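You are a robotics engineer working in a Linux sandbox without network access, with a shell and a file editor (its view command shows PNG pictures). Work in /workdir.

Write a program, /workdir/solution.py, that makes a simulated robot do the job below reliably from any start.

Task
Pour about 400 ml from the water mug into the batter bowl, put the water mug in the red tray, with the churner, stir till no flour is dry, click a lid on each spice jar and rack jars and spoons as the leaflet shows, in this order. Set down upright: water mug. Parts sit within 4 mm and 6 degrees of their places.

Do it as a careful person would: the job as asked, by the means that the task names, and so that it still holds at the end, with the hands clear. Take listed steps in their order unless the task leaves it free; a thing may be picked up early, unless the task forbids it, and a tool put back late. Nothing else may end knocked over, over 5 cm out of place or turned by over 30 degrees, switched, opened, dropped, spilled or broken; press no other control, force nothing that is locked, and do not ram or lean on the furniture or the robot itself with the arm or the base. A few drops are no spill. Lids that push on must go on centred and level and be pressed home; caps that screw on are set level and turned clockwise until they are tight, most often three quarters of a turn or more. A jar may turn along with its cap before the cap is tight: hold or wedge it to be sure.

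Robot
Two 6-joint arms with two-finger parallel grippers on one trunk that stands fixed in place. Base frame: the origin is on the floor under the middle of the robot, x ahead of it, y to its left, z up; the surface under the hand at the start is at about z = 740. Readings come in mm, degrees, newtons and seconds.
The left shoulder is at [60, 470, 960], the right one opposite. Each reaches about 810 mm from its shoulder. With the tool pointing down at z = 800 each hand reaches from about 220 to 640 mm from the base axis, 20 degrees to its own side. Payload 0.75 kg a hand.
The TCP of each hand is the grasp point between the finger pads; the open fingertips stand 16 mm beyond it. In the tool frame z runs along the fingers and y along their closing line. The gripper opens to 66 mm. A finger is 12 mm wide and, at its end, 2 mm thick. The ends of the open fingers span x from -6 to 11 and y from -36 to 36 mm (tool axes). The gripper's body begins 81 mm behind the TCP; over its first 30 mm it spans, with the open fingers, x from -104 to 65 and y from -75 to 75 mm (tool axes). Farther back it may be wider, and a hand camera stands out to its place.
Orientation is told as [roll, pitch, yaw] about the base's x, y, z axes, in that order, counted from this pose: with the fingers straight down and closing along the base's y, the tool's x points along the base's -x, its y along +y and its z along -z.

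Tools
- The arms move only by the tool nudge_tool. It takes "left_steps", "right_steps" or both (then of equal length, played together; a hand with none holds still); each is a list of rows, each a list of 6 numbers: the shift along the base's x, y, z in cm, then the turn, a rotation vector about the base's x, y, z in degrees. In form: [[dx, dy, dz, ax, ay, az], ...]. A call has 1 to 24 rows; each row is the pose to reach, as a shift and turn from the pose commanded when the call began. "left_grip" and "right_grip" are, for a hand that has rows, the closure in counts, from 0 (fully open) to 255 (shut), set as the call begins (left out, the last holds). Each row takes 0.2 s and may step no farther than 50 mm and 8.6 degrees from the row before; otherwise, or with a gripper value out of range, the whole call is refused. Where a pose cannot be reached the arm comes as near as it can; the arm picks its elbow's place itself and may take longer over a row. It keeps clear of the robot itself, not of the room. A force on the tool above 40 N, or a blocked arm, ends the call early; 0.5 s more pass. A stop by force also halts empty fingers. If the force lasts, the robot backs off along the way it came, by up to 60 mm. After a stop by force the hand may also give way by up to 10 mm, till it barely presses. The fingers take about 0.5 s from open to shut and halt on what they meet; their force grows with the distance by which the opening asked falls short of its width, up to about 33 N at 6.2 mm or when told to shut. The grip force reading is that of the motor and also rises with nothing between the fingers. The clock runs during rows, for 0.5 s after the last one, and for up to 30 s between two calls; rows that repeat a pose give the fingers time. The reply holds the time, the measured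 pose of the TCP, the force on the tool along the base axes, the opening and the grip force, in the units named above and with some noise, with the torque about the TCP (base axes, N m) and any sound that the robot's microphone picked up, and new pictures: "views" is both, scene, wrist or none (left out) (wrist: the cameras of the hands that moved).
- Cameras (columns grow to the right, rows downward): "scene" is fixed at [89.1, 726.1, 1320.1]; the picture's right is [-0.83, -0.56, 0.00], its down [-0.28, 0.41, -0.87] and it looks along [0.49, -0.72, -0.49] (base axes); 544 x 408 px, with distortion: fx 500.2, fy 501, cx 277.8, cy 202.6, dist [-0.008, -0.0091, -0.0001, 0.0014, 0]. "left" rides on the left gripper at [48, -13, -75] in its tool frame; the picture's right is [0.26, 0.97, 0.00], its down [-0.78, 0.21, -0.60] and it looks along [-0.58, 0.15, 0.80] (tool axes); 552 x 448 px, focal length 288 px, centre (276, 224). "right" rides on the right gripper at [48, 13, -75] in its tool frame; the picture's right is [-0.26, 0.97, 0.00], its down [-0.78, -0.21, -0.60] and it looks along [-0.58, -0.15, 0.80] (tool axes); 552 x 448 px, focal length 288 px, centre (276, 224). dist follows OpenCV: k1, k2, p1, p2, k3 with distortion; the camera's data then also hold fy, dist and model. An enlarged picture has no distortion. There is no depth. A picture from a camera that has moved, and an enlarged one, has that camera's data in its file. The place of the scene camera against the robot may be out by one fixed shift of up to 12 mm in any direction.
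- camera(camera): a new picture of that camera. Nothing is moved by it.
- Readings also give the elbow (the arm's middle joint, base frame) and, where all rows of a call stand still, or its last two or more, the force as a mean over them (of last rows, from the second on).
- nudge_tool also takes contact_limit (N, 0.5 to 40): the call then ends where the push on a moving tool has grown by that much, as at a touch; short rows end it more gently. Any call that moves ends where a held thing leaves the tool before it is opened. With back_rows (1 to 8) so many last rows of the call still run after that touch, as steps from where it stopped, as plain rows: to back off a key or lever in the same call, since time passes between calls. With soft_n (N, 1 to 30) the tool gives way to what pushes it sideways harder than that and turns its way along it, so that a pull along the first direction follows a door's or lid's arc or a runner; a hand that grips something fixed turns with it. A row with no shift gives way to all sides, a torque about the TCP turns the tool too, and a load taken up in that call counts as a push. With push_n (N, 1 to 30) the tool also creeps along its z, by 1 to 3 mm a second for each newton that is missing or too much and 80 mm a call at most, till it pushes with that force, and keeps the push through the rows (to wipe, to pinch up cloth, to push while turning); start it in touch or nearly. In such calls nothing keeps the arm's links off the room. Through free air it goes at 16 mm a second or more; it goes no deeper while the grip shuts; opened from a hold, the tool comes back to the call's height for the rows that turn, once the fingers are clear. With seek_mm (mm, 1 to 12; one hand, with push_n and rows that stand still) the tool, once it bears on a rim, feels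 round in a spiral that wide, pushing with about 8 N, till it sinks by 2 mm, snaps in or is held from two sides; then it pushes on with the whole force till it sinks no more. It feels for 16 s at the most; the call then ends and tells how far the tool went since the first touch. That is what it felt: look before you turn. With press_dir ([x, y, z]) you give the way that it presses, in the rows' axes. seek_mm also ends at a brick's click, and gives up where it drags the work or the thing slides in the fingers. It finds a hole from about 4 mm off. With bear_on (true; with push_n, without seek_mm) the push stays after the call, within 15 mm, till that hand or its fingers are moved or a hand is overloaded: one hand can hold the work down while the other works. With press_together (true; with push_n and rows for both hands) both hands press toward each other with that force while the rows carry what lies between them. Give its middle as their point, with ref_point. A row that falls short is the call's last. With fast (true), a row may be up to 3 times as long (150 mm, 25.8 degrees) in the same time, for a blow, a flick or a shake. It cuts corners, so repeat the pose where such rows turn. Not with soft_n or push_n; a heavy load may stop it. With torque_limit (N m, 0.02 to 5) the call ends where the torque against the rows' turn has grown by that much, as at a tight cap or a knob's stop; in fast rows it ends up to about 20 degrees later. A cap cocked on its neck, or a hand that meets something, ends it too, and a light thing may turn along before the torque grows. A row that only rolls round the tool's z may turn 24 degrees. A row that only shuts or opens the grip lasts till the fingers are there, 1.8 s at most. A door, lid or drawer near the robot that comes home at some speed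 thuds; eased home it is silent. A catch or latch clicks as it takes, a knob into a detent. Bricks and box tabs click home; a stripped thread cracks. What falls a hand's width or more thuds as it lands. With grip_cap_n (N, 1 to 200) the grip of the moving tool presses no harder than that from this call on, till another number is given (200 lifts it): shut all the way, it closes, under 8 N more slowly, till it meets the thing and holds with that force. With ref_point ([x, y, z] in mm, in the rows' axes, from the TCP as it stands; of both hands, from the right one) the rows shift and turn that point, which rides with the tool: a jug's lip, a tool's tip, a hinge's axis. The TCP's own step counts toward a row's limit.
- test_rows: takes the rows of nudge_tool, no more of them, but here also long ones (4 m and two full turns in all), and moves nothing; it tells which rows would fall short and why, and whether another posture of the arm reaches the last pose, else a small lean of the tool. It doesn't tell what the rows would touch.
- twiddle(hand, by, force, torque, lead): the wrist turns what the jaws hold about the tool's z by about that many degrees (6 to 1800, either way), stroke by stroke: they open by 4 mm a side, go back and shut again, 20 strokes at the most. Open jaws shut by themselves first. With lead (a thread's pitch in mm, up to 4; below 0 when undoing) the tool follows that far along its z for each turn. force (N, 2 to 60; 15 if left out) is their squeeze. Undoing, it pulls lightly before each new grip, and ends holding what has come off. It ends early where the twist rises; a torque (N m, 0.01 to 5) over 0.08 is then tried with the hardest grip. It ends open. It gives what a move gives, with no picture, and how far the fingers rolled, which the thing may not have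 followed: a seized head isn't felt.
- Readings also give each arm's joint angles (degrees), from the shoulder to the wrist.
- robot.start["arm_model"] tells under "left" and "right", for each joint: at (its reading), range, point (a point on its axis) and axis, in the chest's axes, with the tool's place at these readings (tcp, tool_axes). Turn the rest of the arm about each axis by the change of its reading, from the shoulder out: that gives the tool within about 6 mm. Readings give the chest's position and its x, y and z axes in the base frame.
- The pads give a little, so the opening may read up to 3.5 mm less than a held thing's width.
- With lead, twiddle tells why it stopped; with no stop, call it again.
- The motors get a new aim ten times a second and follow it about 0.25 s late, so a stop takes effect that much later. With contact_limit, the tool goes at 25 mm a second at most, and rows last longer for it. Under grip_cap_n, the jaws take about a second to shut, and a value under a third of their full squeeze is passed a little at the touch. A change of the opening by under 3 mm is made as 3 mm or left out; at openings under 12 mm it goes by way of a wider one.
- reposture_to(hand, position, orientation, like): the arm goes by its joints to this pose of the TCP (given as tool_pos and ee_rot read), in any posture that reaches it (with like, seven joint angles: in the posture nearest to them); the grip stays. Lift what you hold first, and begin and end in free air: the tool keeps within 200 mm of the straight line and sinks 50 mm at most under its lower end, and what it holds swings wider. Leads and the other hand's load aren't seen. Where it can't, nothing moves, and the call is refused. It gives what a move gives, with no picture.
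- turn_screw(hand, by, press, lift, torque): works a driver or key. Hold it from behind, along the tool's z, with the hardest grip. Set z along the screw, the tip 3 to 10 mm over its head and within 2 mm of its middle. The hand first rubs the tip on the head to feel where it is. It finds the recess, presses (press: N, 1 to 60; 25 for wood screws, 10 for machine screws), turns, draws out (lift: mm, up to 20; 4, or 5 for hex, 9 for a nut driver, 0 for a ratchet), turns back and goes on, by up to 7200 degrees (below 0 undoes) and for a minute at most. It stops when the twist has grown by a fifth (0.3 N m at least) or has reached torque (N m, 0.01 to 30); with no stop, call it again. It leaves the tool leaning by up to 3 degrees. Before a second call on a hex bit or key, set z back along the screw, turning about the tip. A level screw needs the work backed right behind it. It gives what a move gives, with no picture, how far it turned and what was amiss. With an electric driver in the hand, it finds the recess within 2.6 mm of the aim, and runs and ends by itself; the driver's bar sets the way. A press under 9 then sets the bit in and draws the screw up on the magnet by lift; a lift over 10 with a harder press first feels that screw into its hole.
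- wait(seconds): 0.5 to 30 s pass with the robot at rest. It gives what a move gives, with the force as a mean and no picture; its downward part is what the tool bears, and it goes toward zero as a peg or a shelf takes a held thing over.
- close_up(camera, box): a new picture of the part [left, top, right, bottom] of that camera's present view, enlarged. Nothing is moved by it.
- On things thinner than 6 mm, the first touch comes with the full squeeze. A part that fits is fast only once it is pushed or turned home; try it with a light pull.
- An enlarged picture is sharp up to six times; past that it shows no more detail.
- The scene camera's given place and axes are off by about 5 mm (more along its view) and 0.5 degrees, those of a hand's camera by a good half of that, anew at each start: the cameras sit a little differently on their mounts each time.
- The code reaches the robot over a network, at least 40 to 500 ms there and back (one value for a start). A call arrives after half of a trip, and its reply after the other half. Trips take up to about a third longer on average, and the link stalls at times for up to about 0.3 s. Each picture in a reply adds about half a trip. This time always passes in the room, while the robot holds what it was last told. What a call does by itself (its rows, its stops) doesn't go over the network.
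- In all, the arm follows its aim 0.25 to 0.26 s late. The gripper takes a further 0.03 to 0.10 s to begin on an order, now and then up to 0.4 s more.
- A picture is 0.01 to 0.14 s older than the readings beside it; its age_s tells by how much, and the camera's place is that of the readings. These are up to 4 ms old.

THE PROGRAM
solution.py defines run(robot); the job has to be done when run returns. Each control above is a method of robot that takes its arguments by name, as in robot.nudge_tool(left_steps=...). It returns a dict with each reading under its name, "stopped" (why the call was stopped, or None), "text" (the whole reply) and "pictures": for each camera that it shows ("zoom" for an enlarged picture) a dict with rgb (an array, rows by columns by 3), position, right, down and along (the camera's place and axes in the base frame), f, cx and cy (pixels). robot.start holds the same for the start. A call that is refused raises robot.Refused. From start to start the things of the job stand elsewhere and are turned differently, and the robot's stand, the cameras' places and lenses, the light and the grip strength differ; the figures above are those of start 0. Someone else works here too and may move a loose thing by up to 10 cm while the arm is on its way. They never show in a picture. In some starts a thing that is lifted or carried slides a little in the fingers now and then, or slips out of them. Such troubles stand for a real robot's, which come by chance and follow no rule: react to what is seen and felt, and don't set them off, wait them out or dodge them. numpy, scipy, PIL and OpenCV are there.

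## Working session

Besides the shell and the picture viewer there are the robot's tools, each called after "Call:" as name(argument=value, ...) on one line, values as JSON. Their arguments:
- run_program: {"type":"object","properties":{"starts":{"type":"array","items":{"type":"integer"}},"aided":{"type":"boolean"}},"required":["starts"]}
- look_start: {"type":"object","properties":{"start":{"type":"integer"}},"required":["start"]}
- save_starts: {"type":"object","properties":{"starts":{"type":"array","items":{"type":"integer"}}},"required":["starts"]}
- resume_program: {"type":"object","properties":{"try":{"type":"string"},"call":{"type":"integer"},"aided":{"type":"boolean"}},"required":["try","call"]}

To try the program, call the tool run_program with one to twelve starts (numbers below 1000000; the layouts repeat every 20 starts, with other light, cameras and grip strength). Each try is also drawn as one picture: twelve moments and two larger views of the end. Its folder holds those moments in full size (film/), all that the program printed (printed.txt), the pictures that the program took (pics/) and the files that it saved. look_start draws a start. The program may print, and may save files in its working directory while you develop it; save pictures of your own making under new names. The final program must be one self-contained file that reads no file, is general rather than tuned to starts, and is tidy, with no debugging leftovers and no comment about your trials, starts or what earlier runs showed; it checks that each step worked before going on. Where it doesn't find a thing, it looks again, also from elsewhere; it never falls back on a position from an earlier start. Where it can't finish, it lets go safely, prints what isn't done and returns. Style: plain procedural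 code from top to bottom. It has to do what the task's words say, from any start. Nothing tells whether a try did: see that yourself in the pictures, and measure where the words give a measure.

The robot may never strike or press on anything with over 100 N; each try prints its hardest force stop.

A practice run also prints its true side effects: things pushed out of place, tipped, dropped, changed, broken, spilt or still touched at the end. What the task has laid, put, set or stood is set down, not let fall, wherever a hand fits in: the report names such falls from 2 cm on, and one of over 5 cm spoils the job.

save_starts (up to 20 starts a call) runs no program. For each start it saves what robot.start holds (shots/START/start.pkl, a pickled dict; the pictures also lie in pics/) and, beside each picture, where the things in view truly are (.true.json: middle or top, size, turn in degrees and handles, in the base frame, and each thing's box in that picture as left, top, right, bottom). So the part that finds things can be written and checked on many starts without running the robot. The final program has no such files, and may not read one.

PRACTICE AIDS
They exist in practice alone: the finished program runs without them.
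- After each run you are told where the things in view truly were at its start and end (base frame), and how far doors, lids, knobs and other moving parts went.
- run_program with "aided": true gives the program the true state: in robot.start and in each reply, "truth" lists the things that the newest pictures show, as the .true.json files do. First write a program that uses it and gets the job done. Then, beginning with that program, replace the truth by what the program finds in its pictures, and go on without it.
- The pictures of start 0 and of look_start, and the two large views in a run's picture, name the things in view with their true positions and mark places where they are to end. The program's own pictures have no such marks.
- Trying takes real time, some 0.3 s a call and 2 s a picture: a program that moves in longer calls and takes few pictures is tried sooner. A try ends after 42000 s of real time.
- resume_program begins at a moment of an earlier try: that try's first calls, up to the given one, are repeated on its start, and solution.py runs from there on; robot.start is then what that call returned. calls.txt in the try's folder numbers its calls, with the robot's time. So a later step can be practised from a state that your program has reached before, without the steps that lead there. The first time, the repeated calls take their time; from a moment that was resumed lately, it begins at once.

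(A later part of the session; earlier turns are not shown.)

```bash
cd /workdir; cat parts/f_hands.py parts/g_batter.py
```

```text
# ---------------------------------------------------------------- handling
# A hold is how the tool takes a thing, in the thing's frame. A site is where a thing stands or is
# to stand; its yaw is None where any will do. A stance is a hand with a hold at a site.

HOVER = 85.0
LIFT = 35.0
ROUND = ('lid', 'capped')
EASY_COST, RESTAGE_COST = 7.0, 4.0


def make_hold(pad, axes, depth, opening, gaps, cost, **more):
    """The pads meet at `pad`, `depth` beyond the TCP; `gaps` is the range of the opening when they hold."""
    return Record(**{'point': np.array(pad) - depth * axes[:, 2], 'axes': axes, 'away': -HOVER * axes[:, 2],
                     'opening': opening, 'gaps': gaps, 'cost': cost, 'exact': True, **more})


def round_holds(kind):
    for tilt in (0, 10, 20, 28, 35, 42, 49, 56):
        lowest = 8 * np.cos(np.radians(tilt)) + 6 * np.sin(np.radians(tilt)) + 2.5
        pad, depth = (lowest, 8) if kind == 'lid' else (CAPPED_HEIGHT - 7, 6)
        yield make_hold(pad * UP, tool_axes(0, tilt), depth, 57, (44, 50), tilt / (9 if kind == 'lid' else 13))


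def spoon_holds():
    """At the root of the handle. A hold that leans sideways may roll the spoon, so it only serves to bring it near."""
    for facing, lean, sideways in product((180, 0), (0, 10, 20, 30, 40, -15), (0, -12, 12, -23, 23, -33, 33)):
        axes = turn([sideways, 0, 0]) @ tool_axes(facing, lean)
        yield make_hold((16, 0, 21) if facing else (22, 0, 22.5), axes, 6, 38, (9, 26), abs(lean) / 15 + abs(sideways) / 8,
                        exact=not sideways)


def mug_holds():
    """One finger inside the rim and one outside, opposite the lip that pours and well aside of the handle."""
    for side, tilt, aside in product((1, -1), (14, 20, 26, 31, 36, 42, 50), (*range(-115, -24, 10), *range(25, 116, 10))):
        lip = rot_z(aside + 180)
        yield make_hold(lip @ [-38, 0, MUG_HEIGHT - 6.5], lip @ tool_axes(90 * side, tilt), 0, 30, (1.2, 11), (tilt / 18) ** 2,
                        away=55 * UP, lip=lip, side=side)


HOLDS = {
    'lid': list(round_holds('lid')), 'capped': list(round_holds('capped')),
    'spoon': list(spoon_holds()), 'mug': list(mug_holds()),
    'churner': [make_hold((-66, 0, 13.5), tool_axes(180, tilt), 6, 40, (11, 18), abs(tilt) / 8) for tilt in (0, -12, 12, 24)],
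    'rack': [make_hold((x, -28, 21), turn([0, sideways, 0]) @ tool_axes(90, lean), 9, 36, (15, 25), lean / 15 + sideways / 6)
             for x, lean, sideways in product((-23,), (10, 20, 30, 40), (0, 8, 15))],
}


def make_site(origin, yaw=None, support=None):
    return Record(origin=origin, yaw=yaw, support=support)


def site_of(thing):
    return make_site(thing.origin, None if thing.kind in ROUND else yaw_of(thing), thing.support)


def work_pose(stance, origin=None, yaw=None):
    spin = rot_z(stance.yaw if yaw is None else yaw)
    return (stance.site.origin if origin is None else origin) + spin @ stance.hold.point, spin @ stance.hold.axes


def room_for(stance, thing):
    """The clearance on the way in and out of a stance; none if the arm cannot go that way."""
    point, axes = work_pose(stance)
    there = posed(thing, stance.site.origin, rot_z(stance.yaw))
    shifts = [t * there.axes @ stance.hold.away for t in (1, 0.6, 0.3, 0.12, 0)] + [t * LIFT * UP for t in (0.4, 1)]
    path = [joints_for(stance.hand, point + shift, axes) for shift in shifts]
    bends = np.array(path)[:, 4] * np.sign(path[0][4])
    if max(map(strain, path)) == np.inf or bends.min() < 4 or abs(np.diff(path, axis=0)).max() > 50:
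        return 0
    body, fingers = arm_points(stance.hand, path, stance.hold.opening)
    if thing.kind in ('mug', 'spoon') and stance.site.origin is not thing.origin:
        fingers = np.r_[fingers, to_world(there, bulk_points(thing)) + 4 * UP]
    if fingers[:, 2].min() < TABLE + 1:
        return 0
    return min(clearance(body, known_things(thing) + [there]), body[:, 2].min() - TABLE - 3,
               clearance(fingers, known_things(thing, stance.site.support)))


def best_stance(hand, thing, hold, site, bound=np.inf):
    """The easiest way for a hand to bring a hold to a site, if one costs less than the bound."""
    yaws = [site.yaw]
    if site.yaw is None:
        swerves = np.arange(-135, 136, 15) if hold.axes[2, 2] < -0.999 else np.arange(-64, 65, 8)
        yaws = azimuth_to(hand, site.origin) - forward(hold.axes) + swerves
    stances = [Record(hand=hand, hold=hold, site=site, yaw=yaw) for yaw in yaws]
    for stance in stances:
        stance.cost = strain(joints_for(hand, *work_pose(stance)))
    best = None
    for stance in sorted(stances, key=lambda stance: stance.cost):
        room = room_for(stance, thing) if stance.cost < bound else 0
        stance.cost += max(0, 12 - room) ** 2 / 16
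        if room > 1.5 and stance.cost < bound:
            best, bound = stance, stance.cost
    return best


def stances_at(thing, site, holds):
    """All hands and holds that work at a site, the easiest first."""
    stances = [best_stance(hand, thing, hold, site) for hand in SIDE for hold in holds
               if apart(SHOULDER[hand], site.origin) < 800]
    return sorted(filter(None, stances), key=lambda stance: stance.cost + stance.hold.cost)


def best_move(thing, stances, site):
    """Of these stances, the one whose hold serves best at another site too: cost and both stances."""
    best = (np.inf, None, None)
    for stance in stances:
        cost = stance.cost + stance.hold.cost
        other = cost < best[0] and best_stance(stance.hand, thing, stance.hold, site, best[0] - cost)
        if other:
            best = (cost + other.cost, stance, other)
    return best


def free_sites(thing, hands):
    """Bare places for a thing that these hands reach with ease, those near it first."""
    spots = table_grid(25).reshape(-1, 3)
    spots = spots[(spots[:, 0] > STAND_FRONT + 80) & (spots[:, 0] < 640) & (abs(spots[:, 1] + 90) < 520)]
    room = np.min([side_distance(other, spots) - 45 * (other.kind == 'rack') for other in known_things(thing)], axis=0)
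    room -= length(bulk_points(thing)[:, :2]).max()
    cost = length(spots - thing.origin) / 150 + np.maximum(0, 45 - room) / 12 + 99 * (room < 14)
    for hand in hands:
        reach = length((spots - SHOULDER[hand])[:, :2])
        cost += np.maximum(0, reach - 530) / 25 + np.maximum(0, 400 - reach) / 50
    chosen = []
    for number in np.argsort(cost)[:min(np.sum(cost < 99), 120)]:
        if len(chosen) < 10 and all(apart(spots[number], spot) > 40 for spot in chosen):
            chosen.append(spots[number])
    turns = (180, 135, -135, 90, -90) if thing.kind == 'spoon' else (None,)
    return [make_site(spot, angle and azimuth_to(hands[-1], spot) + angle) for spot in chosen for angle in turns]


def plan_route(thing, goal, restage_cost):
    """The first move of the easiest route to a goal, which may lead by way of a free site."""
    holds = HOLDS[thing.kind]
    picks = stances_at(thing, site_of(thing), holds)
    best = best_move(thing, [pick for pick in picks if pick.hold.exact], goal)
    if best[0] > EASY_COST and picks:
        puts = stances_at(thing, goal, [hold for hold in holds if hold.exact])
        for site in free_sites(thing, [picks[0].hand, puts[0].hand]) if puts else ():
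            cost, pick, put = best_move(thing, picks[:10], site)
            if cost + restage_cost < best[0]:
                cost += restage_cost + best_move(thing, puts[:8], site)[0]
                best = min(best, (cost, pick, put), key=lambda move: move[0])
    return best[1:]


def held_pose(hand):
    point, axes = tool_pose(hand)
    grasp = state.arms[hand].grasp
    return point + axes @ grasp.origin, axes @ grasp.axes


def carry_pose(hand, origin, axes):
    """The tool pose that gives the load this pose."""
    grasp = state.arms[hand].grasp
    return origin - axes @ grasp.axes.T @ grasp.origin, axes @ grasp.axes.T


def note_grasp(hand, origin, axes):
    """Keep a pose as the load's, in the tool's frame."""
    point, tool = tool_pose(hand)
    state.arms[hand].grasp = Record(origin=(origin - point) @ tool, axes=tool.T @ axes)


def holding(hand):
    arm = state.arms[hand]
    return arm.pick.hold.gaps[0] < arm.gap < arm.pick.hold.gaps[1]


def check_load(hand, spread=None, noise=0):
    """Make sure that the load is still there, and measure how it sits in the fingers if that is more than noise."""
    arm = state.arms[hand]
    if not holding(hand):
        raise Trouble('the %s is not in the fingers' % arm.load.name)
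    load = posed(arm.load, *held_pose(hand))
    top = to_world(load, (0, 0, BULK[load.kind][0][5]))
    if spread and unit(camera_pose(Record(hand=hand, q=arm.q))[0] - top)[2] > 0.45:
        view = take_view(hand)
        view.free = view.past_fingers
        load, corners = posed(load, *held_pose(hand)), bulk_points(load)
        fit = sight(view, load, spread, (20, 10, 5, 3), arm.pick.hold.point)
        if fit and fit.match > 0.6 and length((to_world(fit, corners) - to_world(load, corners))[:, :2]).max() > noise:
            note_grasp(hand, fit.origin, fit.axes)


def grip(thing, stance):
    """Look at a thing, go to it and shut the fingers on it."""
    hand, hold, arm = stance.hand, stance.hold, state.arms[stance.hand]

    def pose(share):
        yaw = stance.yaw if thing.kind in ROUND else yaw_of(thing)
        point, axes = work_pose(stance, thing.origin, yaw)
        return point + share * rot_z(yaw) @ hold.away, axes

    set_gap(hand, hold.opening)
    inspect(hand, thing, *pose(0))
    travel(hand, joints_for(hand, *pose(1)))
    slide(hand, *pose(0.4))
    view = take_view(hand)
    fit = sight(view, thing, (4, 4, 1, 0, 0, 3), (12, 6, 3))
    if fit and fit.shown > 0.4 and fit.match < 0.35:
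        lose(thing)
    if thing.kind in ROUND and unit(view.place - at(thing.origin, BULK[thing.kind][0][5]))[2] > 0.7:
        measure(view, thing)
    slide(hand, *pose(0), speed=0.6)
    settle(hand, *pose(0), 1.0, 1.3)
    set_gap(hand, 0)
    arm.pick = stance
    if not holding(hand):
        set_gap(hand, hold.opening)
        slide(hand, *pose(1))
        lose(thing)
    if thing.kind in ROUND:
        thing.axes = rot_z(stance.yaw)
    stance.site, stance.yaw = site_of(thing), yaw_of(thing)
    arm.load, thing.status = thing, 'held'
    point, axes = tool_pose(hand)
    off_centre = (point + 6 * axes[:, 2] - pose(0)[0] - 6 * pose(0)[1][:, 2]) @ axes[:, 1]
    note_grasp(hand, thing.origin + (off_centre * axes[:, 1] if thing.kind not in ('mug', 'rack') else 0), thing.axes)


def pick_up(thing, stance):
    hand = stance.hand
    grip(thing, stance)
    point, axes = tool_pose(hand)
    slide(hand, point + LIFT * UP, axes, 0.5)
    check_load(hand, (4, 4, 0.5, 0, 0, 0) if thing.kind in ROUND else None)


def fetch(thing, goal):
    """Take a thing so that it can go to a goal, setting it down on the way if need be. Gives the stance there."""
    for restage_cost in (RESTAGE_COST, 3 * RESTAGE_COST, np.inf):
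        pick, put = plan_route(thing, goal, restage_cost)
        if not pick:
            raise Trouble('no hand can bring the %s to its place' % thing.name)
        pick_up(thing, pick)
        if put.site is goal:
            return put
        set_down(put)


def hover(stance, origin, height):
    """Bring the load over a place."""
    hand, axes = stance.hand, rot_z(stance.yaw)
    travel(hand, joints_for(hand, *carry_pose(hand, origin + max(height, LIFT) * UP, axes)))
    check_load(hand)
    slide(hand, *carry_pose(hand, origin + height * UP, axes), speed=0.6)


def centre(stance, origin, across):
    hand = stance.hand
    settle(hand, *carry_pose(hand, origin, rot_z(stance.yaw)), across, 2.0, state.arms[hand].grasp.origin)


def lower(stance, origin, top, bottom):
    """Step the load down between two heights over a place till something bears it. Gives its height then."""
    hand, since = stance.hand, state.arms[stance.hand].q
    sticking = 2.5 + (apart(origin, SHOULDER[hand]) / 380) ** 2
    for height in np.linspace(top, bottom, 1 + int(np.ceil((top - bottom) / 3.5))):
        step_to(hand, *carry_pose(hand, origin + height * UP, rot_z(stance.yaw)), True, since)
        reached = held_pose(hand)[0][2] - origin[2]
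        if reached > height + sticking:
            break
    return reached


def let_go(stance, opening=None):
    """Open the fingers and back away. The load stays at the height of the stance's site."""
    hand, arm = stance.hand, state.arms[stance.hand]
    thing, (origin, axes) = arm.load, held_pose(hand)
    thing.origin, thing.axes = at(origin, stance.site.origin[2] - TABLE), rot_z(heading(axes[:, 0]))
    thing.support, thing.status, arm.load = stance.site.support, 'known', None
    loosen(thing, 3, 5)
    if thing.kind == 'mug':
        set_gap(hand, arm.gap + 6)
    set_gap(hand, opening or stance.hold.opening)
    point, axes = tool_pose(hand)
    slide(hand, point + 0.8 * rot_z(stance.yaw) @ stance.hold.away, axes, 0.7)


def set_down(stance):
    """Stand the load on the table, the tray or the floor of a slot."""
    origin = stance.site.origin
    hover(stance, origin, 16)
    for _ in range(3):
        centre(stance, origin + 14 * UP, 1.0)
        if lower(stance, origin, 9, -1) < 6 and apart(held_pose(stance.hand)[0], origin) < 2:
            break
    let_go(stance)


def insert(stance, origin, mouth):
    """Lower the load to its seat through a mouth this high over it, feeling round if it lands on the edge."""
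    hover(stance, origin, mouth + 7)
    rings = [(0, 0)] + [(1.8, angle) for angle in range(0, 360, 90)] + [(3.5, angle) for angle in range(45, 405, 60)]
    for radius, angle in rings:
        aim = origin + radius * direction(stance.yaw + angle)
        centre(stance, aim + (mouth + 5) * UP, 0.7)
        if lower(stance, aim, mouth + 1, mouth - 9) < mouth - 3.5:
            return lower(stance, aim, max(mouth - 12, -2), -2)
    raise Trouble('the %s does not go in' % state.arms[stance.hand].load.name)


def put_aside(hand):
    """Set the load down where it was taken, or else on a free site."""
    arm = state.arms[hand]
    thing, source = arm.load, arm.pick.site
    sites = free_sites(thing, [hand])
    if not source.support and clearance(source.origin + bulk_points(thing) @ rot_z(arm.pick.yaw).T, known_things()) > 0:
        sites.insert(0, source)
    stances = filter(None, (best_stance(hand, thing, arm.pick.hold, site) for site in sites))
    set_down(next(stances, arm.pick))


# ---------------------------------------------------------------- the batter

POUR, POUR_SHORT = 400.0, 35.0  # ml: what is asked, and how much less will still do
MUG_DEPTHS = np.arange(2.5, MUG_HEIGHT)
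MUG_BORE = np.maximum(36.6 + 0.0165 * MUG_DEPTHS, 41.5 - 0.36 * (MUG_HEIGHT - MUG_DEPTHS))
FLOW_HEAD = 3.0  # how far the water stands over the lip when it has all but stopped running
PINCH_GIVE = 2.5  # how much farther the mug tips than the fingers
STIR_RADIUS = 56.0
BATTER_LEVEL, BATTER_RADIUS = 42.0, 66.0


def water_up_to(level):
    return np.pi * np.sum(MUG_BORE ** 2 * np.clip(level - MUG_DEPTHS + 0.5, 0, 1)) / 1000


def water_kept(tilt):
    """How much stays in the mug at a tilt."""
    c, s = np.cos(np.radians(tilt)), np.sin(np.radians(tilt))
    surface = np.max(MUG_DEPTHS * c - MUG_BORE * s) + FLOW_HEAD
    half_angle = np.arccos(np.clip((MUG_DEPTHS * c - surface) / s / MUG_BORE, -1, 1))
    return np.sum(MUG_BORE ** 2 * (half_angle - np.sin(2 * half_angle) / 2)) / 1000


def tilt_keeping(water):
    tilts = np.arange(88, 4.9, -0.5)
    return np.interp(water, [water_kept(tilt) for tilt in tilts], tilts, left=96)


def water_line(view, mug):
    """The height of the sharpest edge on the mug's far inner wall, and how sharp it is."""
    levels = np.arange(4, 120, 0.5)
    outs = np.array([direction(heading(mug.origin - view.place) + angle) for angle in range(-70, 71, 4)])
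    wall = mug.origin + np.interp(levels, MUG_DEPTHS, MUG_BORE)[:, None, None] * outs + levels[:, None, None] * UP
    pixels = project(view, wall)
    inward = unit(pixels - project(view, wall + UP))
    logs = np.log(view.rgb + 4)
    steps = [sample(logs, pixels + k * inward) for k in (-6, -2, 2, 6)]
    edge = steps[2] - steps[1] - (steps[1] - steps[0] + steps[3] - steps[2]) / 2
    sharpness = length(np.mean(np.clip(edge, -0.15, 0.15) * shows(view, wall)[..., None], axis=1))
    return levels[sharpness.argmax()], sharpness.max()


def water_in_mug(hand):
    """Measure the water in the standing mug, from more sides till two looks agree."""
    mug, levels = the('mug'), []
    set_gap(hand, FULL_GAP)
    for swerve, tilt in ((0, 5), (30, 6), (-30, 6), (0, 14), (20, 20), (-20, 20), (0, 28)):
        q = eye_pose(hand, mug.origin + 120 * UP, 175, azimuth_to(hand, mug.origin) + swerve, tilt)
        if strain(q) == np.inf or path_clearance(hand, [q]) < 15:
            continue
        travel(hand, q)
        view = take_view(hand)
        if not measure(view, mug):
            if levels:
                continue
            lose(mug)
        level, _ = water_line(enlarge(view, mug.origin + 100 * UP, 55), mug)
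        agreeing = [other for other in levels if abs(other - level) < 4]
        if agreeing:
            return water_up_to(np.mean(agreeing + [level]))
        levels.append(level)
    raise Trouble('the water in the mug could not be measured')


def pour_pose(stance, tilt):
    """The mug's pose while pouring. Its foot stays over the bowl as long as water could run down its wall."""
    outward = azimuth_to(stance.hand, the('bowl').origin)
    middle, way = the('bowl').origin - stance.nearer * direction(outward), outward - 85 * stance.hold.side
    ahead = np.interp(tilt, [0, 25, 35, 45, 55, 65, 80], [-50, 0, 12, 17, 5, -20, -30])
    angle = np.radians(max(tilt, 1))
    height = max(92 + min((ahead + 98) / np.tan(angle), MUG_HEIGHT * np.cos(angle)), 118)
    height += np.interp(tilt, [0, 25, 60, 80], [35, 11, 5, 0])
    frame = rot_z(way) @ rot_y(tilt)
    return at(middle + ahead * direction(way), height) - frame @ [MUG_RIM, 0, MUG_HEIGHT], frame @ stance.hold.lip.T


def pour_strain(stance, last_tilt):
    """How awkward the pour is with this hold."""
    hand, hold = stance.hand, stance.hold
    poses = [pour_pose(stance, tilt) for tilt in np.linspace(0, last_tilt, 14)]
    path = np.array(joint_path(hand, [(origin + axes @ hold.point, axes @ hold.axes) for origin, axes in poses], np.zeros(6)))
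    if not all(map(within_limits, path)) or abs(np.diff(path, axis=0)).max() > 30 or abs(path[:, 3]).max() > 130:
        return np.inf
    points = np.concatenate(arm_points(hand, path, 5) + tuple(origin + bulk_points(the('mug')) @ axes.T for origin, axes in poses))
    if clearance(points, known_things(the('mug'), the('bowl'))) < 10:
        return np.inf
    return max(0, 45 - path[:, 2].min()) / 7 + max(0, 20 - abs(path[:, 4]).min()) / 5


def tray_site():
    tray = the('tray')
    return make_site(tray.origin + TRAY_FLOOR * UP, None, tray)


def tip_mug(stance, water, rest):
    """Tip the mug over the bowl till only the rest of its water is left, and right it again."""
    hand = stance.hand
    first = max(tilt_keeping(water) - 12, 2)
    last = tilt_keeping(rest) - PINCH_GIVE

    def tip(tilts):
        follow(hand, joint_path(hand, [carry_pose(hand, *pour_pose(stance, tilt)) for tilt in tilts], state.arms[hand].q))

    tip(np.arange(0, first, 2))
    tip(np.arange(first, last, 1.6))
    tip([last] * 5)
    tip([last] * 4)
    tip(np.linspace(last, 0, 24)[1:])


def mug_stance():
    """The hold that serves best to take the mug, to pour and to reach the tray. `nearer` is off the bowl's middle."""
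    mug, choices = the('mug'), []
    for pick in stances_at(mug, site_of(mug), HOLDS['mug']):
        swerve = abs(wrap(forward(work_pose(pick)[1]) - azimuth_to(pick.hand, mug.origin)))
        if swerve < 30:
            put = best_stance(pick.hand, mug, pick.hold, tray_site())
            cost = pick.cost + pick.hold.cost + swerve / 10 + (put.cost if put else 20)
            for nearer in (0, 12, 24):
                stance = Record(**vars(pick), nearer=nearer)
                choices.append((cost + nearer / 14 + pour_strain(stance, 88), stance))
    cost, stance = min(choices, key=lambda choice: choice[0], default=(np.inf, None))
    if cost == np.inf:
        raise Trouble('no hold of the mug reaches over the bowl')
    return stance


def look_at_tray(hand):
    tray = the('tray')
    inspect(hand, tray, at(tray.origin, 90), tool_axes(azimuth_to(hand, tray.origin), 30))


def stand_in_tray(hand):
    """Set the held mug down in the tray, and see that it stands in the middle."""
    mug, tray = the('mug'), the('tray')
    put = best_stance(hand, mug, state.arms[hand].pick.hold, tray_site())
    if not put:
        raise Trouble('this hold of the mug does not reach the tray')
    set_down(put)
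    inspect(hand, mug, *work_pose(put))
    look_at_tray(hand)
    if not in_tray():
        raise Trouble('the mug is off the middle of the tray')


def in_tray():
    return abs(to_local(the('tray'), the('mug').origin)[:2]).max() < 9


def pour():
    """Pour what is still missing, stand the mug in the tray and measure what is left in it."""
    mug, bowl = the('mug'), the('bowl')
    need(mug, bowl, the('tray'))
    hand = min(SIDE, key=lambda hand: apart(SHOULDER[hand], mug.origin))
    water = water_in_mug(hand)
    state.water = state.water or water
    if state.water - water > POUR - POUR_SHORT or water < 10:
        return
    if state.pours > 1:
        raise Trouble('only %d ml have been poured' % (state.water - water))
    look_at_tray(hand)
    stance = mug_stance()
    hand = stance.hand
    pick_up(mug, stance)
    watch(OTHER[hand], bowl)
    travel(hand, joints_for(hand, *carry_pose(hand, *pour_pose(stance, 0))))
    check_load(hand)
    state.pours += 1
    tip_mug(stance, water, state.water - POUR)
    stand_in_tray(hand)
    water = water_in_mug(hand)
    if state.water - water < POUR - POUR_SHORT and water > 10:
        raise Trouble('only %d ml have been poured' % (state.water - water))


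def mug_to_tray():
    mug = the('mug')
    need(mug, the('tray'))
    if not in_tray():
        look_at_tray(min(SIDE, key=lambda hand: apart(SHOULDER[hand], mug.origin)))
        stand_in_tray(fetch(mug, tray_site()).hand)


def stir_poses(hand, places):
    """Tool poses that put the upright churner's tip at these places, each as radius, angle and height in the bowl."""
    bowl = the('bowl').origin
    axes = rot_z(azimuth_to(hand, bowl) + 180) @ rot_y(90)
    return [carry_pose(hand, at(bowl + radius * direction(angle), height) - axes @ [114, 0, SHAFT_HEIGHT], axes)
            for radius, angle, height in places]


def swirl(hand):
    """Stir outward from the middle, so that the head passes through all the floating flour."""
    turns = np.arange(0, 12, 1 / 14)
    radii = np.interp(turns, [0, 0.5, 5, 10, 12], [0, 12, 40, STIR_RADIUS, STIR_RADIUS])
    places = [(0, 0, 80), (0, 0, 50)] + list(zip(radii, 360 * turns, np.interp(radii, [45, 56], [28, 33]))) \
        + [(35, 0, 36), (10, 0, 45), (0, 0, 70)]
    follow(hand, joint_path(hand, stir_poses(hand, places), state.arms[hand].q), in_touch=True)
    follow(hand, joint_path(hand, stir_poses(hand, [(0, 0, 70)] * 8 + [(0, 0, 90), (0, 0, 110)]), state.arms[hand].q))


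def dry_flour(hand):
    """The share of the batter's surface that is still white."""
    bowl = the('bowl')
    set_gap(hand, FULL_GAP)
    spots = np.stack(np.meshgrid(*[np.arange(-BATTER_RADIUS, BATTER_RADIUS)] * 2, [BATTER_LEVEL]), -1)[:, :, 0]
    inside, shares = length(spots[..., :2]) < BATTER_RADIUS, []
    for swerve in (-20, 20):
        poses = [eye_pose(hand, at(bowl.origin, 45), 270, azimuth_to(hand, bowl.origin) + swerve, tilt) for tilt in range(0, 40, 6)]
        travel(hand, min(poses, key=lambda q: strain(q) + abs(q[1] + q[2] + q[4] - 180) / 10))
        view = take_view(hand)
        if not measure(view, bowl):
            lose(bowl)
        view = enlarge(view, at(bowl.origin, BATTER_LEVEL), 85)
        colours = sample(view.colour, project(view, bowl.origin + spots))
        white = (colours[..., 1] > -0.13) & (colours[..., 2] > 0.25) & inside & shows(view, bowl.origin + spots)
        shares.append(cv2.morphologyEx(white.astype(np.uint8), cv2.MORPH_OPEN, np.ones((3, 3))).sum() / inside.sum())
    return min(shares)


def stir():
    churner, bowl = the('churner'), the('bowl')
    need(churner, bowl)
    picks = stances_at(churner, site_of(churner), HOLDS['churner'])
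    picks = [pick for pick in picks if apart(SHOULDER[pick.hand], bowl.origin) < 745]
    if not picks:
        raise Trouble('no hand reaches both the churner and the bowl')
    hand = picks[0].hand
    pick_up(churner, picks[0])
    inspect(hand, bowl, at(bowl.origin, 60), tool_axes(azimuth_to(hand, bowl.origin), 42))
    travel(hand, joints_for(hand, *stir_poses(hand, [(0, 0, 110)])[0]))
    check_load(hand)
    swirl(hand)
    put_aside(hand)
    inspect(hand, churner, *work_pose(picks[0]))
    share = dry_flour(hand)
    if share > 0.01:
        raise Trouble('dry flour still covers %d%% of the batter' % round(100 * share))
```

```bash
cd /workdir; cat parts/h_spices.py parts/i_run.py parts/dbg.py exp/dry.py tools/full.py
```

```text
# ---------------------------------------------------------------- the spices

LID_SEAT = CAPPED_HEIGHT - LID_HEIGHT
RACK_REACH = 730.0  # the farthest from the shoulder that a jar can be put in a hole with ease
RACK_SHIFT, RACK_TURN = 41.0, 8.0  # the most that the rack may be drawn out of its place


def press(hand, forces, snaps):
    """Press down harder and harder till a snap is heard. True if it was."""
    rest = state.arms[hand].aim_q
    for force in forces:
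        if state.snaps == snaps:
            bear_down(hand, force, rest)
    bear_down(hand, 0, rest)
    return state.snaps > snaps


def press_lid(jar):
    """Press a lid that rests on its jar home with the tips of the shut fingers. True if it snapped."""
    stances = stances_at(jar, site_of(jar), HOLDS['capped'])
    if not stances:
        raise Trouble('no hand reaches the %s jar' % jar.name)
    hand, (point, axes) = stances[0].hand, work_pose(stances[0])
    inspect(hand, jar, point, axes)
    tip = np.array([6.0 if axes[2, 2] > -0.999 else 0.0, 0, 16])
    point, snaps = jar.origin + CAPPED_HEIGHT * UP - axes @ tip, state.snaps
    set_gap(hand, 0)
    travel(hand, joints_for(hand, point + 30 * UP, axes))
    slide(hand, point + 6 * UP, axes, 0.6)
    settle(hand, point + 6 * UP, axes, 1.0, 2.0, tip)
    for height in (3, 0, -1.5):
        step_to(hand, point + height * UP, axes, in_touch=True)
    snapped = press(hand, (12, 20, 27, 33), snaps)
    slide(hand, point + 40 * UP, axes)
    return snapped


def choose_lid(goal):
    """The leftmost lid that can be brought to a jar, as the jars are closed from the left."""
    for lid in sorted(things_of('lid'), key=lambda lid: -lid.origin[1]):
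        if lid.status == 'known' and plan_route(lid, goal, RESTAGE_COST)[0]:
            return lid
    raise Trouble('no lid can be brought to the jar')


def close_jar(jar):
    need(jar)
    if jar.kind == 'jar':
        goal = make_site(jar.origin + LID_SEAT * UP, None, jar)
        lid = choose_lid(goal)
        put = fetch(lid, goal)
        inspect(put.hand, jar, *work_pose(put))
        check_load(put.hand, (3, 1, 1.5, 0, 2, 0))
        snaps = state.snaps
        insert(put, jar.origin + LID_SEAT * UP, 10.5)
        jar.snapped = press(put.hand, (7, 13, 18), snaps)
        jar.origin, jar.kind = at(held_pose(put.hand)[0], 0), 'capped'
        let_go(put)
        lid.status = 'used'
        loosen(jar, 3, 5)
    if not jar.snapped:
        jar.snapped = press_lid(jar)
    if not jar.snapped:
        raise Trouble('the lid of the %s jar has not snapped on' % jar.name)


def rack_site(place, yaw=None):
    rack = the('rack')
    return make_site(to_world(rack, np.r_[place, RACK_FLOOR]), yaw, rack)


def farthest_hole(rack):
    return max((to_world(rack, np.r_[hole, 0]) for hole in HOLES.values()), key=lambda hole: apart(hole, SHOULDER['right']))


def move_away(thing):
    """Put a thing that is in the way on a free site."""
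    picks = stances_at(thing, site_of(thing), HOLDS[thing.kind])
    moves = [best_move(thing, picks[:10], site) for site in free_sites(thing, ['right'])[:15]]
    _, pick, put = min(moves, key=lambda move: move[0], default=(0, None, None))
    if not pick:
        raise Trouble('the %s cannot be moved out of the way' % thing.name)
    pick_up(thing, pick)
    set_down(put)


def draw_rack_near():
    """If a hole is too far off, slide the rack a little toward the right arm, held by the wall between two holes."""
    rack = the('rack')
    need(rack)
    excess = apart(farthest_hole(rack), SHOULDER['right']) - RACK_REACH
    if excess < 8 or apart(rack.origin, rack.home.origin) > RACK_SHIFT - 8:
        return
    toward = direction(azimuth_to('right', farthest_hole(rack)) + 180)
    shift = rack.origin + excess * toward - rack.home.origin
    origin = rack.home.origin + shift * min(1, RACK_SHIFT / length(shift))
    goals = [posed(rack, origin, rot_z(angle) @ rack.axes) for angle in np.linspace(0, RACK_TURN, 9)]
    goal = min(goals, key=lambda goal: max(apart(farthest_hole(goal), SHOULDER['right']), RACK_REACH + 1))
    for thing in known_things(rack):
        if thing.kind in ('capped', 'spoon') and thing.support is not rack \
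                and side_distance(goal, to_world(thing, bulk_points(thing))).min() < 10:
            move_away(thing)
    _, pick, put = best_move(rack, stances_at(rack, site_of(rack), HOLDS['rack']), make_site(goal.origin, yaw_of(goal)))
    if not pick:
        raise Trouble('no hand can take hold of the rack')
    grip(rack, pick)
    try:
        slide(pick.hand, *carry_pose(pick.hand, goal.origin, goal.axes), speed=0.25, in_touch=True)
    finally:
        let_go(put)
    loosen(rack, 10, 10)
    inspect(pick.hand, rack, *work_pose(put))


def rack_jar(jar):
    rack = the('rack')
    need(jar, rack)
    if jar.kind != 'capped' or not jar.snapped:
        raise Trouble('the %s jar is not closed' % jar.name)
    if jar.support is rack and apart(jar.origin, rack_site(HOLES[jar.name]).origin) < 5:
        return
    put = fetch(jar, rack_site(HOLES[jar.name]))
    inspect(put.hand, rack, *work_pose(put))
    check_load(put.hand, (3, 1, 1.5, 0, 2, 0))
    put.site = rack_site(HOLES[jar.name])
    height = insert(put, put.site.origin, RACK_TOP - RACK_FLOOR)
    if height > 7:
        raise Trouble('the %s jar sticks in its hole' % jar.name)
    let_go(put, 54)
    inspect(put.hand, jar, *work_pose(put))
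    if apart(jar.origin, put.site.origin) > 5:
        raise Trouble('the %s jar does not stand in its hole' % jar.name)


def slot_site(slot):
    return rack_site(slot, yaw_of(the('rack')) - 90)


def lies_in(spoon, slot):
    goal = slot_site(slot)
    return spoon.support is the('rack') and apart(spoon.origin, goal.origin) < 2.6 and abs(wrap(yaw_of(spoon) - goal.yaw)) < 4


def rack_spoon(spoon, slot):
    rack = the('rack')
    need(spoon, rack)
    if lies_in(spoon, slot):
        return
    put = fetch(spoon, slot_site(slot))
    inspect(put.hand, rack, *work_pose(put))
    check_load(put.hand, (3, 1, 2, 1, 4, 3), 4)
    put.site = slot_site(slot)
    put.yaw = put.site.yaw
    set_down(put)
    inspect(put.hand, spoon, *work_pose(put))
    if not lies_in(spoon, slot):
        raise Trouble('%s is off the middle of its slot' % spoon.name)


# ------------------------------------------------------------------ the job

def need(*things):
    for thing in things:
        if thing.status != 'known':
            raise Trouble('the %s has not been found' % thing.name)


def recover():
    """After trouble: back off, find what is lost and empty the hands."""
    for hand, arm in state.arms.items():
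        if arm.load and not holding(hand):
            arm.load.origin = at(held_pose(hand)[0], 0)
            arm.load.status, arm.load = 'lost', None
        point, axes = tool_pose(hand)
        if point[2] < TABLE + (260 if arm.load else 180):
            if not arm.load and arm.gap < 10:
                set_gap(hand, 25)
            swing(hand, raised(hand, arm.q, point[2] - TABLE + 45), 0.5)
        if arm.load and arm.load.kind in ('mug', 'churner'):
            put_aside(hand)
    find_lost()
    for hand, arm in state.arms.items():
        if arm.load:
            put_aside(hand)


def attempt(what, tries, step, *things):
    """Work at a step till it holds. True if it does."""
    for _ in range(tries):
        try:
            if state.troubled:
                recover()
                state.troubled = False
            step(*things)
            return True
        except Trouble as trouble:
            print('While trying to %s: %s.' % (what, trouble))
            state.troubled = True
    state.undone.append(what)
    return False


def withdraw():
    for hand in SIDE:
        park(hand)


def run(robot):
    state.leaflet, state.water, state.pours, state.troubled, state.undone = None, None, 0, False, []
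    start_arms(robot)
    list_things()
    if attempt('find the things', 2, survey):
        attempt('pour the water', 5, pour)
        if state.pours:
            attempt('put the mug in the tray', 4, mug_to_tray)
        attempt('stir the batter', 5, stir)
        jars = [the(name) for name in SPICES]
        for jar in sorted(jars, key=lambda jar: -jar.origin[1]):
            attempt('close the %s jar' % jar.name, 5, close_jar, jar)
        attempt('draw the rack near', 4, draw_rack_near)
        for jar in jars:
            attempt('rack the %s jar' % jar.name, 5, rack_jar, jar)
        for spoon, slot in zip(sorted(things_of('spoon'), key=lambda spoon: spoon.origin[0]), SLOTS):
            attempt('rack %s' % spoon.name, 6, rack_spoon, spoon, slot)
    attempt('take the hands away', 3, withdraw)
    print('Not done: %s.' % '; '.join(state.undone) if state.undone else 'All done.')


# ---- development harness
import pickle, time, traceback, os, sys
np.set_printoptions(precision=1, suppress=True, linewidth=200)
LOG = []
DBG = open('dbg.txt', 'w', buffering=1) if os.getcwd().startswith('/workdir/runs') else sys.stdout
def D(*a): print('[%d]' % getattr(getattr(state, 'robot', None), 'n', 0), *['%.1f' % x if isinstance(x, (float, np.floating)) else x for x in a], file=DBG)
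class Proxy:
    def __init__(s, r, n=0): s._r = r; s.start = r.start; s.Refused = r.Refused; s.n = n; s.truth = []; s.last = None; s.t = 0
    def __getattr__(s, name):
        f = getattr(s._r, name)
        def g(**k):
            try: r = f(**k)
            except s.Refused as e: s.n += 1; D('REFUSED', name, str(e)[:200]); LOG.append((name, k, None)); raise
            s.n += 1; d = dict(r); s.t = r.get('t', s.t)
            if 'left_tool_pos' in r: s.last = r
            if r.get('truth') and d.get('pictures'): s.truth = r['truth']
            if d.get('pictures'):
                d['pictures'] = {c: dict(p, rgb=cv2.imencode('.png', np.ascontiguousarray(p['rgb']))[1]) for c, p in d['pictures'].items()}
            extra = [l for l in r['text'].split('\n') if not l.startswith(('t:', 'left_', 'right_', 'chest', 'picture', 'truth', 'left joints', 'right joints', 'stops so far')) and l.strip()]
            if extra and name != 'camera' and name != 'close_up': D('TEXT', ' / '.join(extra)[:300])
            LOG.append((name, k, d)); return r
        return g
def dump(): pickle.dump((dict(state.robot.start), LOG), open('log.pkl', 'wb'))
def checkpoint(tag):
    d = {k: v for k, v in vars(state).items() if k not in ('robot',)}
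    pickle.dump((state.robot.n, d), open('ck_%d.pkl' % state.robot.n, 'wb'))
def restore(robot, path):
    n, d = pickle.load(open('/workdir/runs/' + path + '.pkl', 'rb')); vars(state).update(d); state.robot = Proxy(robot, n)
def F(h): return np.array(state.robot.last[h + '_wrist_force'])
def S(s): return '%s tilt%d sw%d c%.1f r%d' % (s.hand[0], np.degrees(np.arccos(-s.hold.axes[2, 2])) + .5, wrap(forward(work_pose(s)[1]) - azimuth_to(s.hand, s.site.origin)), s.cost, apart(s.site.origin, SHOULDER[s.hand]))
def TR(thing):
    w = {'capped': thing.name, 'jar': thing.name}.get(thing.kind, thing.kind); T = [t for t in state.robot.truth if w in t['name'] and 'centre' in t]
    if not T: return ''
    t = min(T, key=lambda t: apart(t['centre'], thing.origin)); return 'TRUE %s yaw %s tilt %s z %s' % (t['centre'], t['yaw'], t.get('tilt'), t.get('foot_top_z'))
def hook(name, before=None, after=None):
    f = globals()[name]
    def g(*a, **k):
        pre = before(*a, **k) if before else None
        r = f(*a, **k)
        if after: after(pre, r, *a, **k)
        return r
    globals()[name] = g
def rel(s, o): p, a = held_pose(s.hand); return np.r_[(p - o) @ rot_z(s.yaw), np.degrees(a[:2, 2] @ rot_z(s.yaw)[:2, :2])]
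_sight = sight
def sight(view, thing, spread, reaches=(8, 4, 2.5), *a):
    fit = _sight(view, thing, spread, reaches, *a)
    if reaches[0] > 8: D('  sight', thing.name, fit and 'match %.2f shown %.2f' % (fit.match, fit.shown), fit and to_local(thing, fit.origin), fit and turn_vector(thing.axes.T @ fit.axes), 'd', length(view.place - thing.origin))
    return fit
hook('match_rim', None, lambda p, r, v, o, *a: D('  rim', r[0], r[1] - o))
hook('water_line', None, lambda p, r, v, m: D('  level', r[0], '%.3f' % r[1], water_up_to(r[0])))
hook('grip', lambda t, s: D('GRIP', t.name, S(s)), lambda p, r, t, s: D('  gap', state.arms[s.hand].gap, 'off', state.arms[s.hand].grasp.origin + s.hold.axes.T @ s.hold.point, F(s.hand)))
hook('hover', lambda s, o, h: D('PUT', state.arms[s.hand].load.name, S(s)))
hook('lower', lambda s, o, a, b: rel(s, o), lambda p, r, s, o, a, b: D('  lower', a, b, p, '->', rel(s, o), F(s.hand)))
hook('bear_down', None, lambda p, r, h, f, rest: D('  bear', f, tool_pose(h)[0][2] - TABLE, F(h), state.arms[h].gap))
hook('dry_flour', None, lambda p, r, h: D('  dry %.4f' % r))
hook('find_in', None, lambda p, r, v: D('FIND', len(v), [(t.name, t.status) for t in state.things if t.status in ('lost', 'missing')]))
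hook('inspect', None, lambda p, r, h, t, *a: D('  seen', t.name, t.origin[:2], yaw_of(t), TR(t)))
hook('survey', None, lambda p, r: D('SURVEY', [(t.name, t.status) for t in state.things if t.status != 'known'], [a.errors[:6] for a in state.arms.values()]))
hook('attempt', lambda w, *a: (checkpoint(w), D('=====', w, 'sim', state.robot.t, 'cpu', time.process_time())))
_print = print
def print(*a, **k):
    if 'file' in k: return _print(*a, **k)
    D('!!!', *a)
    if a[0].startswith(('Not', 'All')): _print(*a)
_run = run
def run(robot):
    try: main(robot)
    except Exception: D(traceback.format_exc()[-1200:]); _print('CRASH')
    D('END sim', state.robot.t, 'cpu', time.process_time()); dump()
def main(robot): _run(Proxy(robot))
# dry variant: no water leaves the mug, the churner stays above the flour
SWITCH = open('/workdir/dev_switch').read()
class Abort(Exception): pass
_water_in_mug = water_in_mug
def tip_mug(stance, water, rest):
    hand = stance.hand; D('tip', water, tilt_keeping(water), tilt_keeping(rest), 'nearer', stance.nearer, state.arms[hand].q, rel(stance, pour_pose(stance, 0)[0]))
    take_view(hand); D(TR(the('mug'))); state.fake = 400
def water_in_mug(hand): return state.water - state.fake if hasattr(state, 'fake') else _water_in_mug(hand)
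def swirl(hand):
    follow(hand, joint_path(hand, stir_poses(hand, [(56, a, 110) for a in np.arange(0, 720, 360 / 14)]), state.arms[hand].q), in_touch=True)
_dry = dry_flour
def dry_flour(hand): _dry(hand); return 0
_recover = recover
def recover():
    if any(a.load is the('mug') for a in state.arms.values()) and 'stopped' in state.why: raise Abort()
    _recover()
_pr = print
def print(*a, **k):
    state.why = a[0]; _pr(*a, **k)
def mug_to_tray(): pass
_sit = stand_in_tray
def stand_in_tray(hand):
    try: _sit(hand)
    except Trouble as e:
        if state.arms[hand].load: raise Abort(str(e))
        D('!!! tray', e); state.troubled = True
# offline helpers with all parts
exec(open('/workdir/tools/off.py').read())
for _f in sorted(glob.glob('/workdir/parts/[e-z]_*.py')): exec(compile(open(_f).read(),_f,'exec'))
def pics(run,calls,first=0):
    st,log=pickle.load(open(f'/workdir/runs/{run}/log.pkl','rb'))
    return [list(dec(p)['rgb'][...,::-1] for p in log[c-1-first][2]['pictures'].values())[0] for c in calls]
def cks(run): return sorted(int(f.split('_')[-1][:-4]) for f in glob.glob('/workdir/runs/%s/ck_*'%run))
def ck_at(run,call): return ck(run+'/ck_%d'%max(c for c in cks(run) if c<=call))
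```

```bash
cd /workdir; cat tools/off.py | head -60; cat tools/log.sh; tools/log.sh 021_start30 355 420 190; grep -n '!!!' runs/021_start*/dbg.txt | cut -c1-170
```

```text
# offline helpers: exec this, then load(run)
import pickle,json,sys,glob,time
for _f in sorted(glob.glob('/workdir/parts/[a-c]_*.py'))+sorted(glob.glob('/workdir/parts/d_*.py')): exec(compile(open(_f).read(),_f,'exec'))
np.set_printoptions(precision=2, suppress=True, linewidth=200)
def dec(p): return dict(p,rgb=cv2.imdecode(p['rgb'],1)) if p['rgb'].ndim<3 else p
class Fake:
    def __init__(s,st): s.start=st
    def reposture_to(s,**k): return s.start
def load(run,limit=999):
    st,log=pickle.load(open(f'/workdir/runs/{run}/log.pkl','rb')); start_arms(Fake(st)); state.views=[]; state.things=[]; state.table_colour={}
    truth={}
    for t in st.get('truth',[]): truth[(t['name'],tuple(t.get('centre',t.get('top'))))]=t
    for n,k,r in log:
        if 'left_tool_pos' in r: take_readings(r)
        for t in r.get('truth',[]): truth[(t['name'],tuple(t.get('centre',t.get('top'))))]=t
        if n=='camera' and k['camera']!='scene' and len(state.views)<limit: state.views.append(make_view(k['camera'],dec(r['pictures'][k['camera']])))
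    state.log=log
    return list(truth.values())
def show(v,items=(),up=1,mask=False):
    im=np.clip(v.rgb,0,255); im=255*(im/255)**.8
    if mask: im=im+(1-v.free)[...,None]*[0,0,90]
    im=cv2.resize(np.clip(im,0,255).astype(np.uint8)[...,::-1],None,fx=up,fy=up,interpolation=cv2.INTER_CUBIC)
    for u,col,r in items:
        for x in u:
            if np.abs(x).max()<5000: cv2.circle(im,(int((x[0]*up-.5)*8),int((x[1]*up-.5)*8)),int(r*8),col,-1,cv2.LINE_AA,3)
    return im
def sheet(ims,cols,name='view/a.png',s=1):
    H=max(i.shape[0] for i in ims); W=max(i.shape[1] for i in ims); o=np.zeros((-(-len(ims)//cols)*H,cols*W,3),np.uint8)
    for k,i in enumerate(ims): o[k//cols*H:k//cols*H+i.shape[0],k%cols*W:k%cols*W+i.shape[1]]=i
    cv2.imwrite('/workdir/'+name,cv2.resize(o,None,fx=s,fy=s,interpolation=cv2.INTER_AREA))
def ck(path):
    n,d=pickle.load(open('/workdir/runs/'+path+'.pkl','rb')); vars(state).update(d); return n
def logviews(run,calls=None,first=0):
    st,log=pickle.load(open(f'/workdir/runs/{run}/log.pkl','rb')); V={}
    for i,(n,k,r) in enumerate(log):
        if 'left_tool_pos' in r: take_readings(r)
        if calls is None or first+i+1 in calls:
            for h,p in (r.get('pictures') or {}).items():
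                if h in SIDE: V[first+i+1]=make_view(h,dec(p))
    return V
def over(v,t,f=None,**k):
    it=[(project(v,to_world(t,np.concatenate([p[1] for p in outline(t,to_local(t,v.place))]))),(255,0,0),1)]
    return show(v,it+([(f.edges,(0,0,255),1)] if f else []),**k)
#!/bin/bash
# log.sh RUN from to
grep -av 'TEXT stops so far: [0-9]*, the hardest at [0-9]* N$' /workdir/runs/$1/dbg.txt | awk -F'[][]' -v a=$2 -v b=$3 '$2>=a && $2<=b' | sed 's/  */ /g; s/\[ /[/g; s/ \]/]/g' | cut -c1-${4:-170}
[355] ===== draw the rack near sim 639.0 cpu 48.4
[355] ===== rack the turmeric jar sim 639.0 cpu 48.4
[355] GRIP turmeric r tilt49 sw0 c0.0 r481
[358] sight turmeric match 0.93 shown 1.00 [0. 0.3 -0.2] [0. -0. 0.] d 216.0
[358] seen turmeric [408.9 -139.6] 4.9 TRUE [405.0, -139.0, 769.0] yaw 170.0 tilt 0 z [740.0, 798.0]
[362] sight turmeric match 0.97 shown 1.00 [-0.5 0.1 0.7] [-0. -0. 0.] d 151.6
[364] gap 46.4 off [0.2 0.2 -0.2] [-1.4 -2.5 2.5]
[369] sight rack match 0.92 shown 0.58 [-0.2 0.2 0.4] [0. 0. -0.1] d 335.2
[369] seen rack [620.5 -235.1] -88.4 TRUE [616.0, -234.0, 754.0] yaw -88.0 tilt 0 z [740.0, 768.0]
[370] sight turmeric match 0.73 shown 0.50 [-5.1 -0. -3.5] [0. 4.5 -0.] d 117.4
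[370] PUT turmeric r tilt49 sw0 c0.0 r694
[378] lower 15.0 5.0 [-0.2 0.1 19. 0. -0.1] -> [0.7 0.6 8.9 -0.1 -0.1] [-7.5 -3.1 2.5]
[379] lower 2.0 -2 [0.7 0.6 8.9 -0.1 -0.1] -> [2.5 0.2 9. -1. -0.] [0.6 -0.5 5.2]
[379] !!! While trying to rack the turmeric jar: the turmeric jar sticks in its hole.
[380] PUT turmeric r tilt49 sw0 c0.0 r480
[388] lower 9 -1 [-0.6 0.3 14.9 0.2 0.] -> [0.7 0.8 -0.3 -0.1 0.] [-2.2 -2.2 3.5]
[390] GRIP turmeric r tilt49 sw0 c0.0 r481
[393] sight turmeric match 1.00 shown 1.00 [9.1 0.1 -0.2] [0. -0. 0.1] d 215.8
[393] seen turmeric [415. -132.8] 50.1 TRUE [410.0, -132.0, 769.0] yaw 170.0 tilt 0 z [740.0, 798.0]
[397] sight turmeric match 0.90 shown 1.00 [-0.4 0.6 0.7] [-0. -0. 0.] d 151.6
[400] gap 46.4 off [2.5 0. -1.3] [-1.5 -1.4 2.1]
[404] sight rack match 0.96 shown 0.55 [-0.3 -0.2 0.4] [0. 0. 0.] d 334.5
[404] seen rack [620.3 -235.] -88.4 TRUE [616.0, -234.0, 754.0] yaw -88.0 tilt 0 z [740.0, 768.0]
[405] sight turmeric match 0.73 shown 0.50 [-5.4 0.1 -3.1] [0. 5. 0.] d 116.7
[405] PUT turmeric r tilt49 sw0 c0.0 r694
[413] lower 15.0 5.0 [-0.3 -0.4 18.8 0.2 -0.1] -> [0.7 0. 8.8 -0.5 -0.3] [0.6 -0.3 3.3]
[414] lower 2.0 -2 [0.7 0. 8.8 -0.5 -0.3] -> [2.4 -0.1 9.3 -0.5 -0.1] [-6.1 -2.3 5.7]
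[414] !!! While trying to rack the turmeric jar: the turmeric jar sticks in its hole.
[415] PUT turmeric r tilt49 sw0 c0.0 r489
runs/021_start30/dbg.txt:25:[109] !!! tray the mug is off the middle of the tray
runs/021_start30/dbg.txt:164:[379] !!! While trying to rack the turmeric jar: the turmeric jar sticks in its hole.
runs/021_start30/dbg.txt:178:[414] !!! While trying to rack the turmeric jar: the turmeric jar sticks in its hole.
runs/021_start30/dbg.txt:192:[453] !!! While trying to rack the turmeric jar: the turmeric jar sticks in its hole.
runs/021_start30/dbg.txt:206:[490] !!! While trying to rack the turmeric jar: the turmeric jar sticks in its hole.
runs/021_start30/dbg.txt:220:[524] !!! While trying to rack the turmeric jar: the turmeric jar sticks in its hole.
runs/021_start30/dbg.txt:328:[745] !!! While trying to rack spoon 1: spoon 1 is off the middle of its slot.
runs/021_start30/dbg.txt:342:[776] !!! Not done: rack the turmeric jar.
runs/021_start33/dbg.txt:26:[120] !!! tray the mug is off the middle of the tray
runs/021_start33/dbg.txt:48:[185] !!! While trying to close the salt jar: the lid 6 is not where it was.
runs/021_start33/dbg.txt:191:[471] !!! While trying to rack the turmeric jar: the turmeric jar sticks in its hole.
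runs/021_start33/dbg.txt:300:[752] !!! While trying to rack spoon 2: spoon 2 is off the middle of its slot.
runs/021_start33/dbg.txt:321:[815] !!! While trying to rack spoon 2: spoon 2 is off the middle of its slot.
runs/021_start33/dbg.txt:339:[858] !!! While trying to rack spoon 1: the spoon 1 is not where it was.
runs/021_start33/dbg.txt:345:[882] !!! While trying to rack spoon 1: the spoon 1 is not where it was.
runs/021_start33/dbg.txt:368:[966] !!! While trying to rack spoon 1: spoon 1 is off the middle of its slot.
runs/021_start33/dbg.txt:381:[998] !!! While trying to rack spoon 1: spoon 1 is off the middle of its slot.
runs/021_start33/dbg.txt:394:[1030] !!! While trying to rack spoon 1: spoon 1 is off the middle of its slot.
runs/021_start33/dbg.txt:407:[1056] !!! While trying to rack spoon 1: spoon 1 is off the middle of its slot.
runs/021_start33/dbg.txt:409:[1061] !!! Not done: rack spoon 1.
runs/021_start35/dbg.txt:27:[119] !!! tray the mug is off the middle of the tray
runs/021_start35/dbg.txt:172:[395] !!! While trying to draw the rack near: the right arm was stopped: stopped in row 10 (right hand): the held thing left the tool; the co
runs/021_start35/dbg.txt:189:[433] !!! While trying to rack the turmeric jar: the rack has moved.
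runs/021_start35/dbg.txt:303:[704] !!! While trying to rack spoon 2: spoon 2 is off the middle of its slot.
runs/021_start35/dbg.txt:317:[732] !!! All done.
runs/021_start36/dbg.txt:23:[122] !!! tray the mug has moved
runs/021_start36/dbg.txt:277:[647] !!! While trying to rack spoon 1: the spoon 1 is not where it was.
runs/021_start36/dbg.txt:295:[702] !!! All done.
runs/021_start37/dbg.txt:24:[101] !!! tray the mug is off the middle of the tray
runs/021_start37/dbg.txt:39:[150] !!! While trying to stir the batter: the churner is not where it was.
runs/021_start37/dbg.txt:122:[326] !!! While trying to close the cumin jar: no lid can be brought to the jar.
runs/021_start37/dbg.txt:123:[328] !!! While trying to close the cumin jar: no lid can be brought to the jar.
runs/021_start37/dbg.txt:124:[329] !!! While trying to close the cumin jar: no lid can be brought to the jar.
runs/021_start37/dbg.txt:125:[329] !!! While trying to close the cumin jar: no lid can be brought to the jar.
runs/021_start37/dbg.txt:126:[329] !!! While trying to close the cumin jar: no lid can be brought to the jar.
runs/021_start37/dbg.txt:156:[380] !!! While trying to close the turmeric jar: the lid 5 is not where it was.
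runs/021_start37/dbg.txt:241:[583] !!! While trying to rack the cumin jar: the cumin jar is not closed.
runs/021_start37/dbg.txt:242:[584] !!! While trying to rack the cumin jar: the cumin jar is not closed.
runs/021_start37/dbg.txt:243:[584] !!! While trying to rack the cumin jar: the cumin jar is not closed.
runs/021_start37/dbg.txt:244:[584] !!! While trying to rack the cumin jar: the cumin jar is not closed.
runs/021_start37/dbg.txt:245:[584] !!! While trying to rack the cumin jar: the cumin jar is not closed.
runs/021_start37/dbg.txt:280:[657] !!! While trying to rack spoon 1: the spoon 1 is not where it was.
runs/021_start37/dbg.txt:286:[677] !!! While trying to rack spoon 1: the spoon 1 is not where it was.
runs/021_start37/dbg.txt:292:[697] !!! While trying to rack spoon 1: the spoon 1 is not where it was.
runs/021_start37/dbg.txt:314:[759] !!! Not done: close the cumin jar; rack the cumin jar.
runs/021_start39/dbg.txt:24:[121] !!! tray the mug is not where it was
runs/021_start39/dbg.txt:293:[726] !!! While trying to rack spoon 1: the spoon 1 is not in the fingers.
runs/021_start39/dbg.txt:298:[841] !!! While trying to rack spoon 1: the spoon 1 has not been found.
runs/021_start39/dbg.txt:299:[841] !!! While trying to rack spoon 1: the spoon 1 has not been found.
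runs/021_start39/dbg.txt:300:[841] !!! While trying to rack spoon 1: the spoon 1 has not been found.
runs/021_start39/dbg.txt:301:[841] !!! While trying to rack spoon 1: the spoon 1 has not been found.
runs/021_start39/dbg.txt:302:[841] !!! While trying to rack spoon 1: the spoon 1 has not been found.
runs/021_start39/dbg.txt:304:[845] !!! Not done: rack spoon 1.
```

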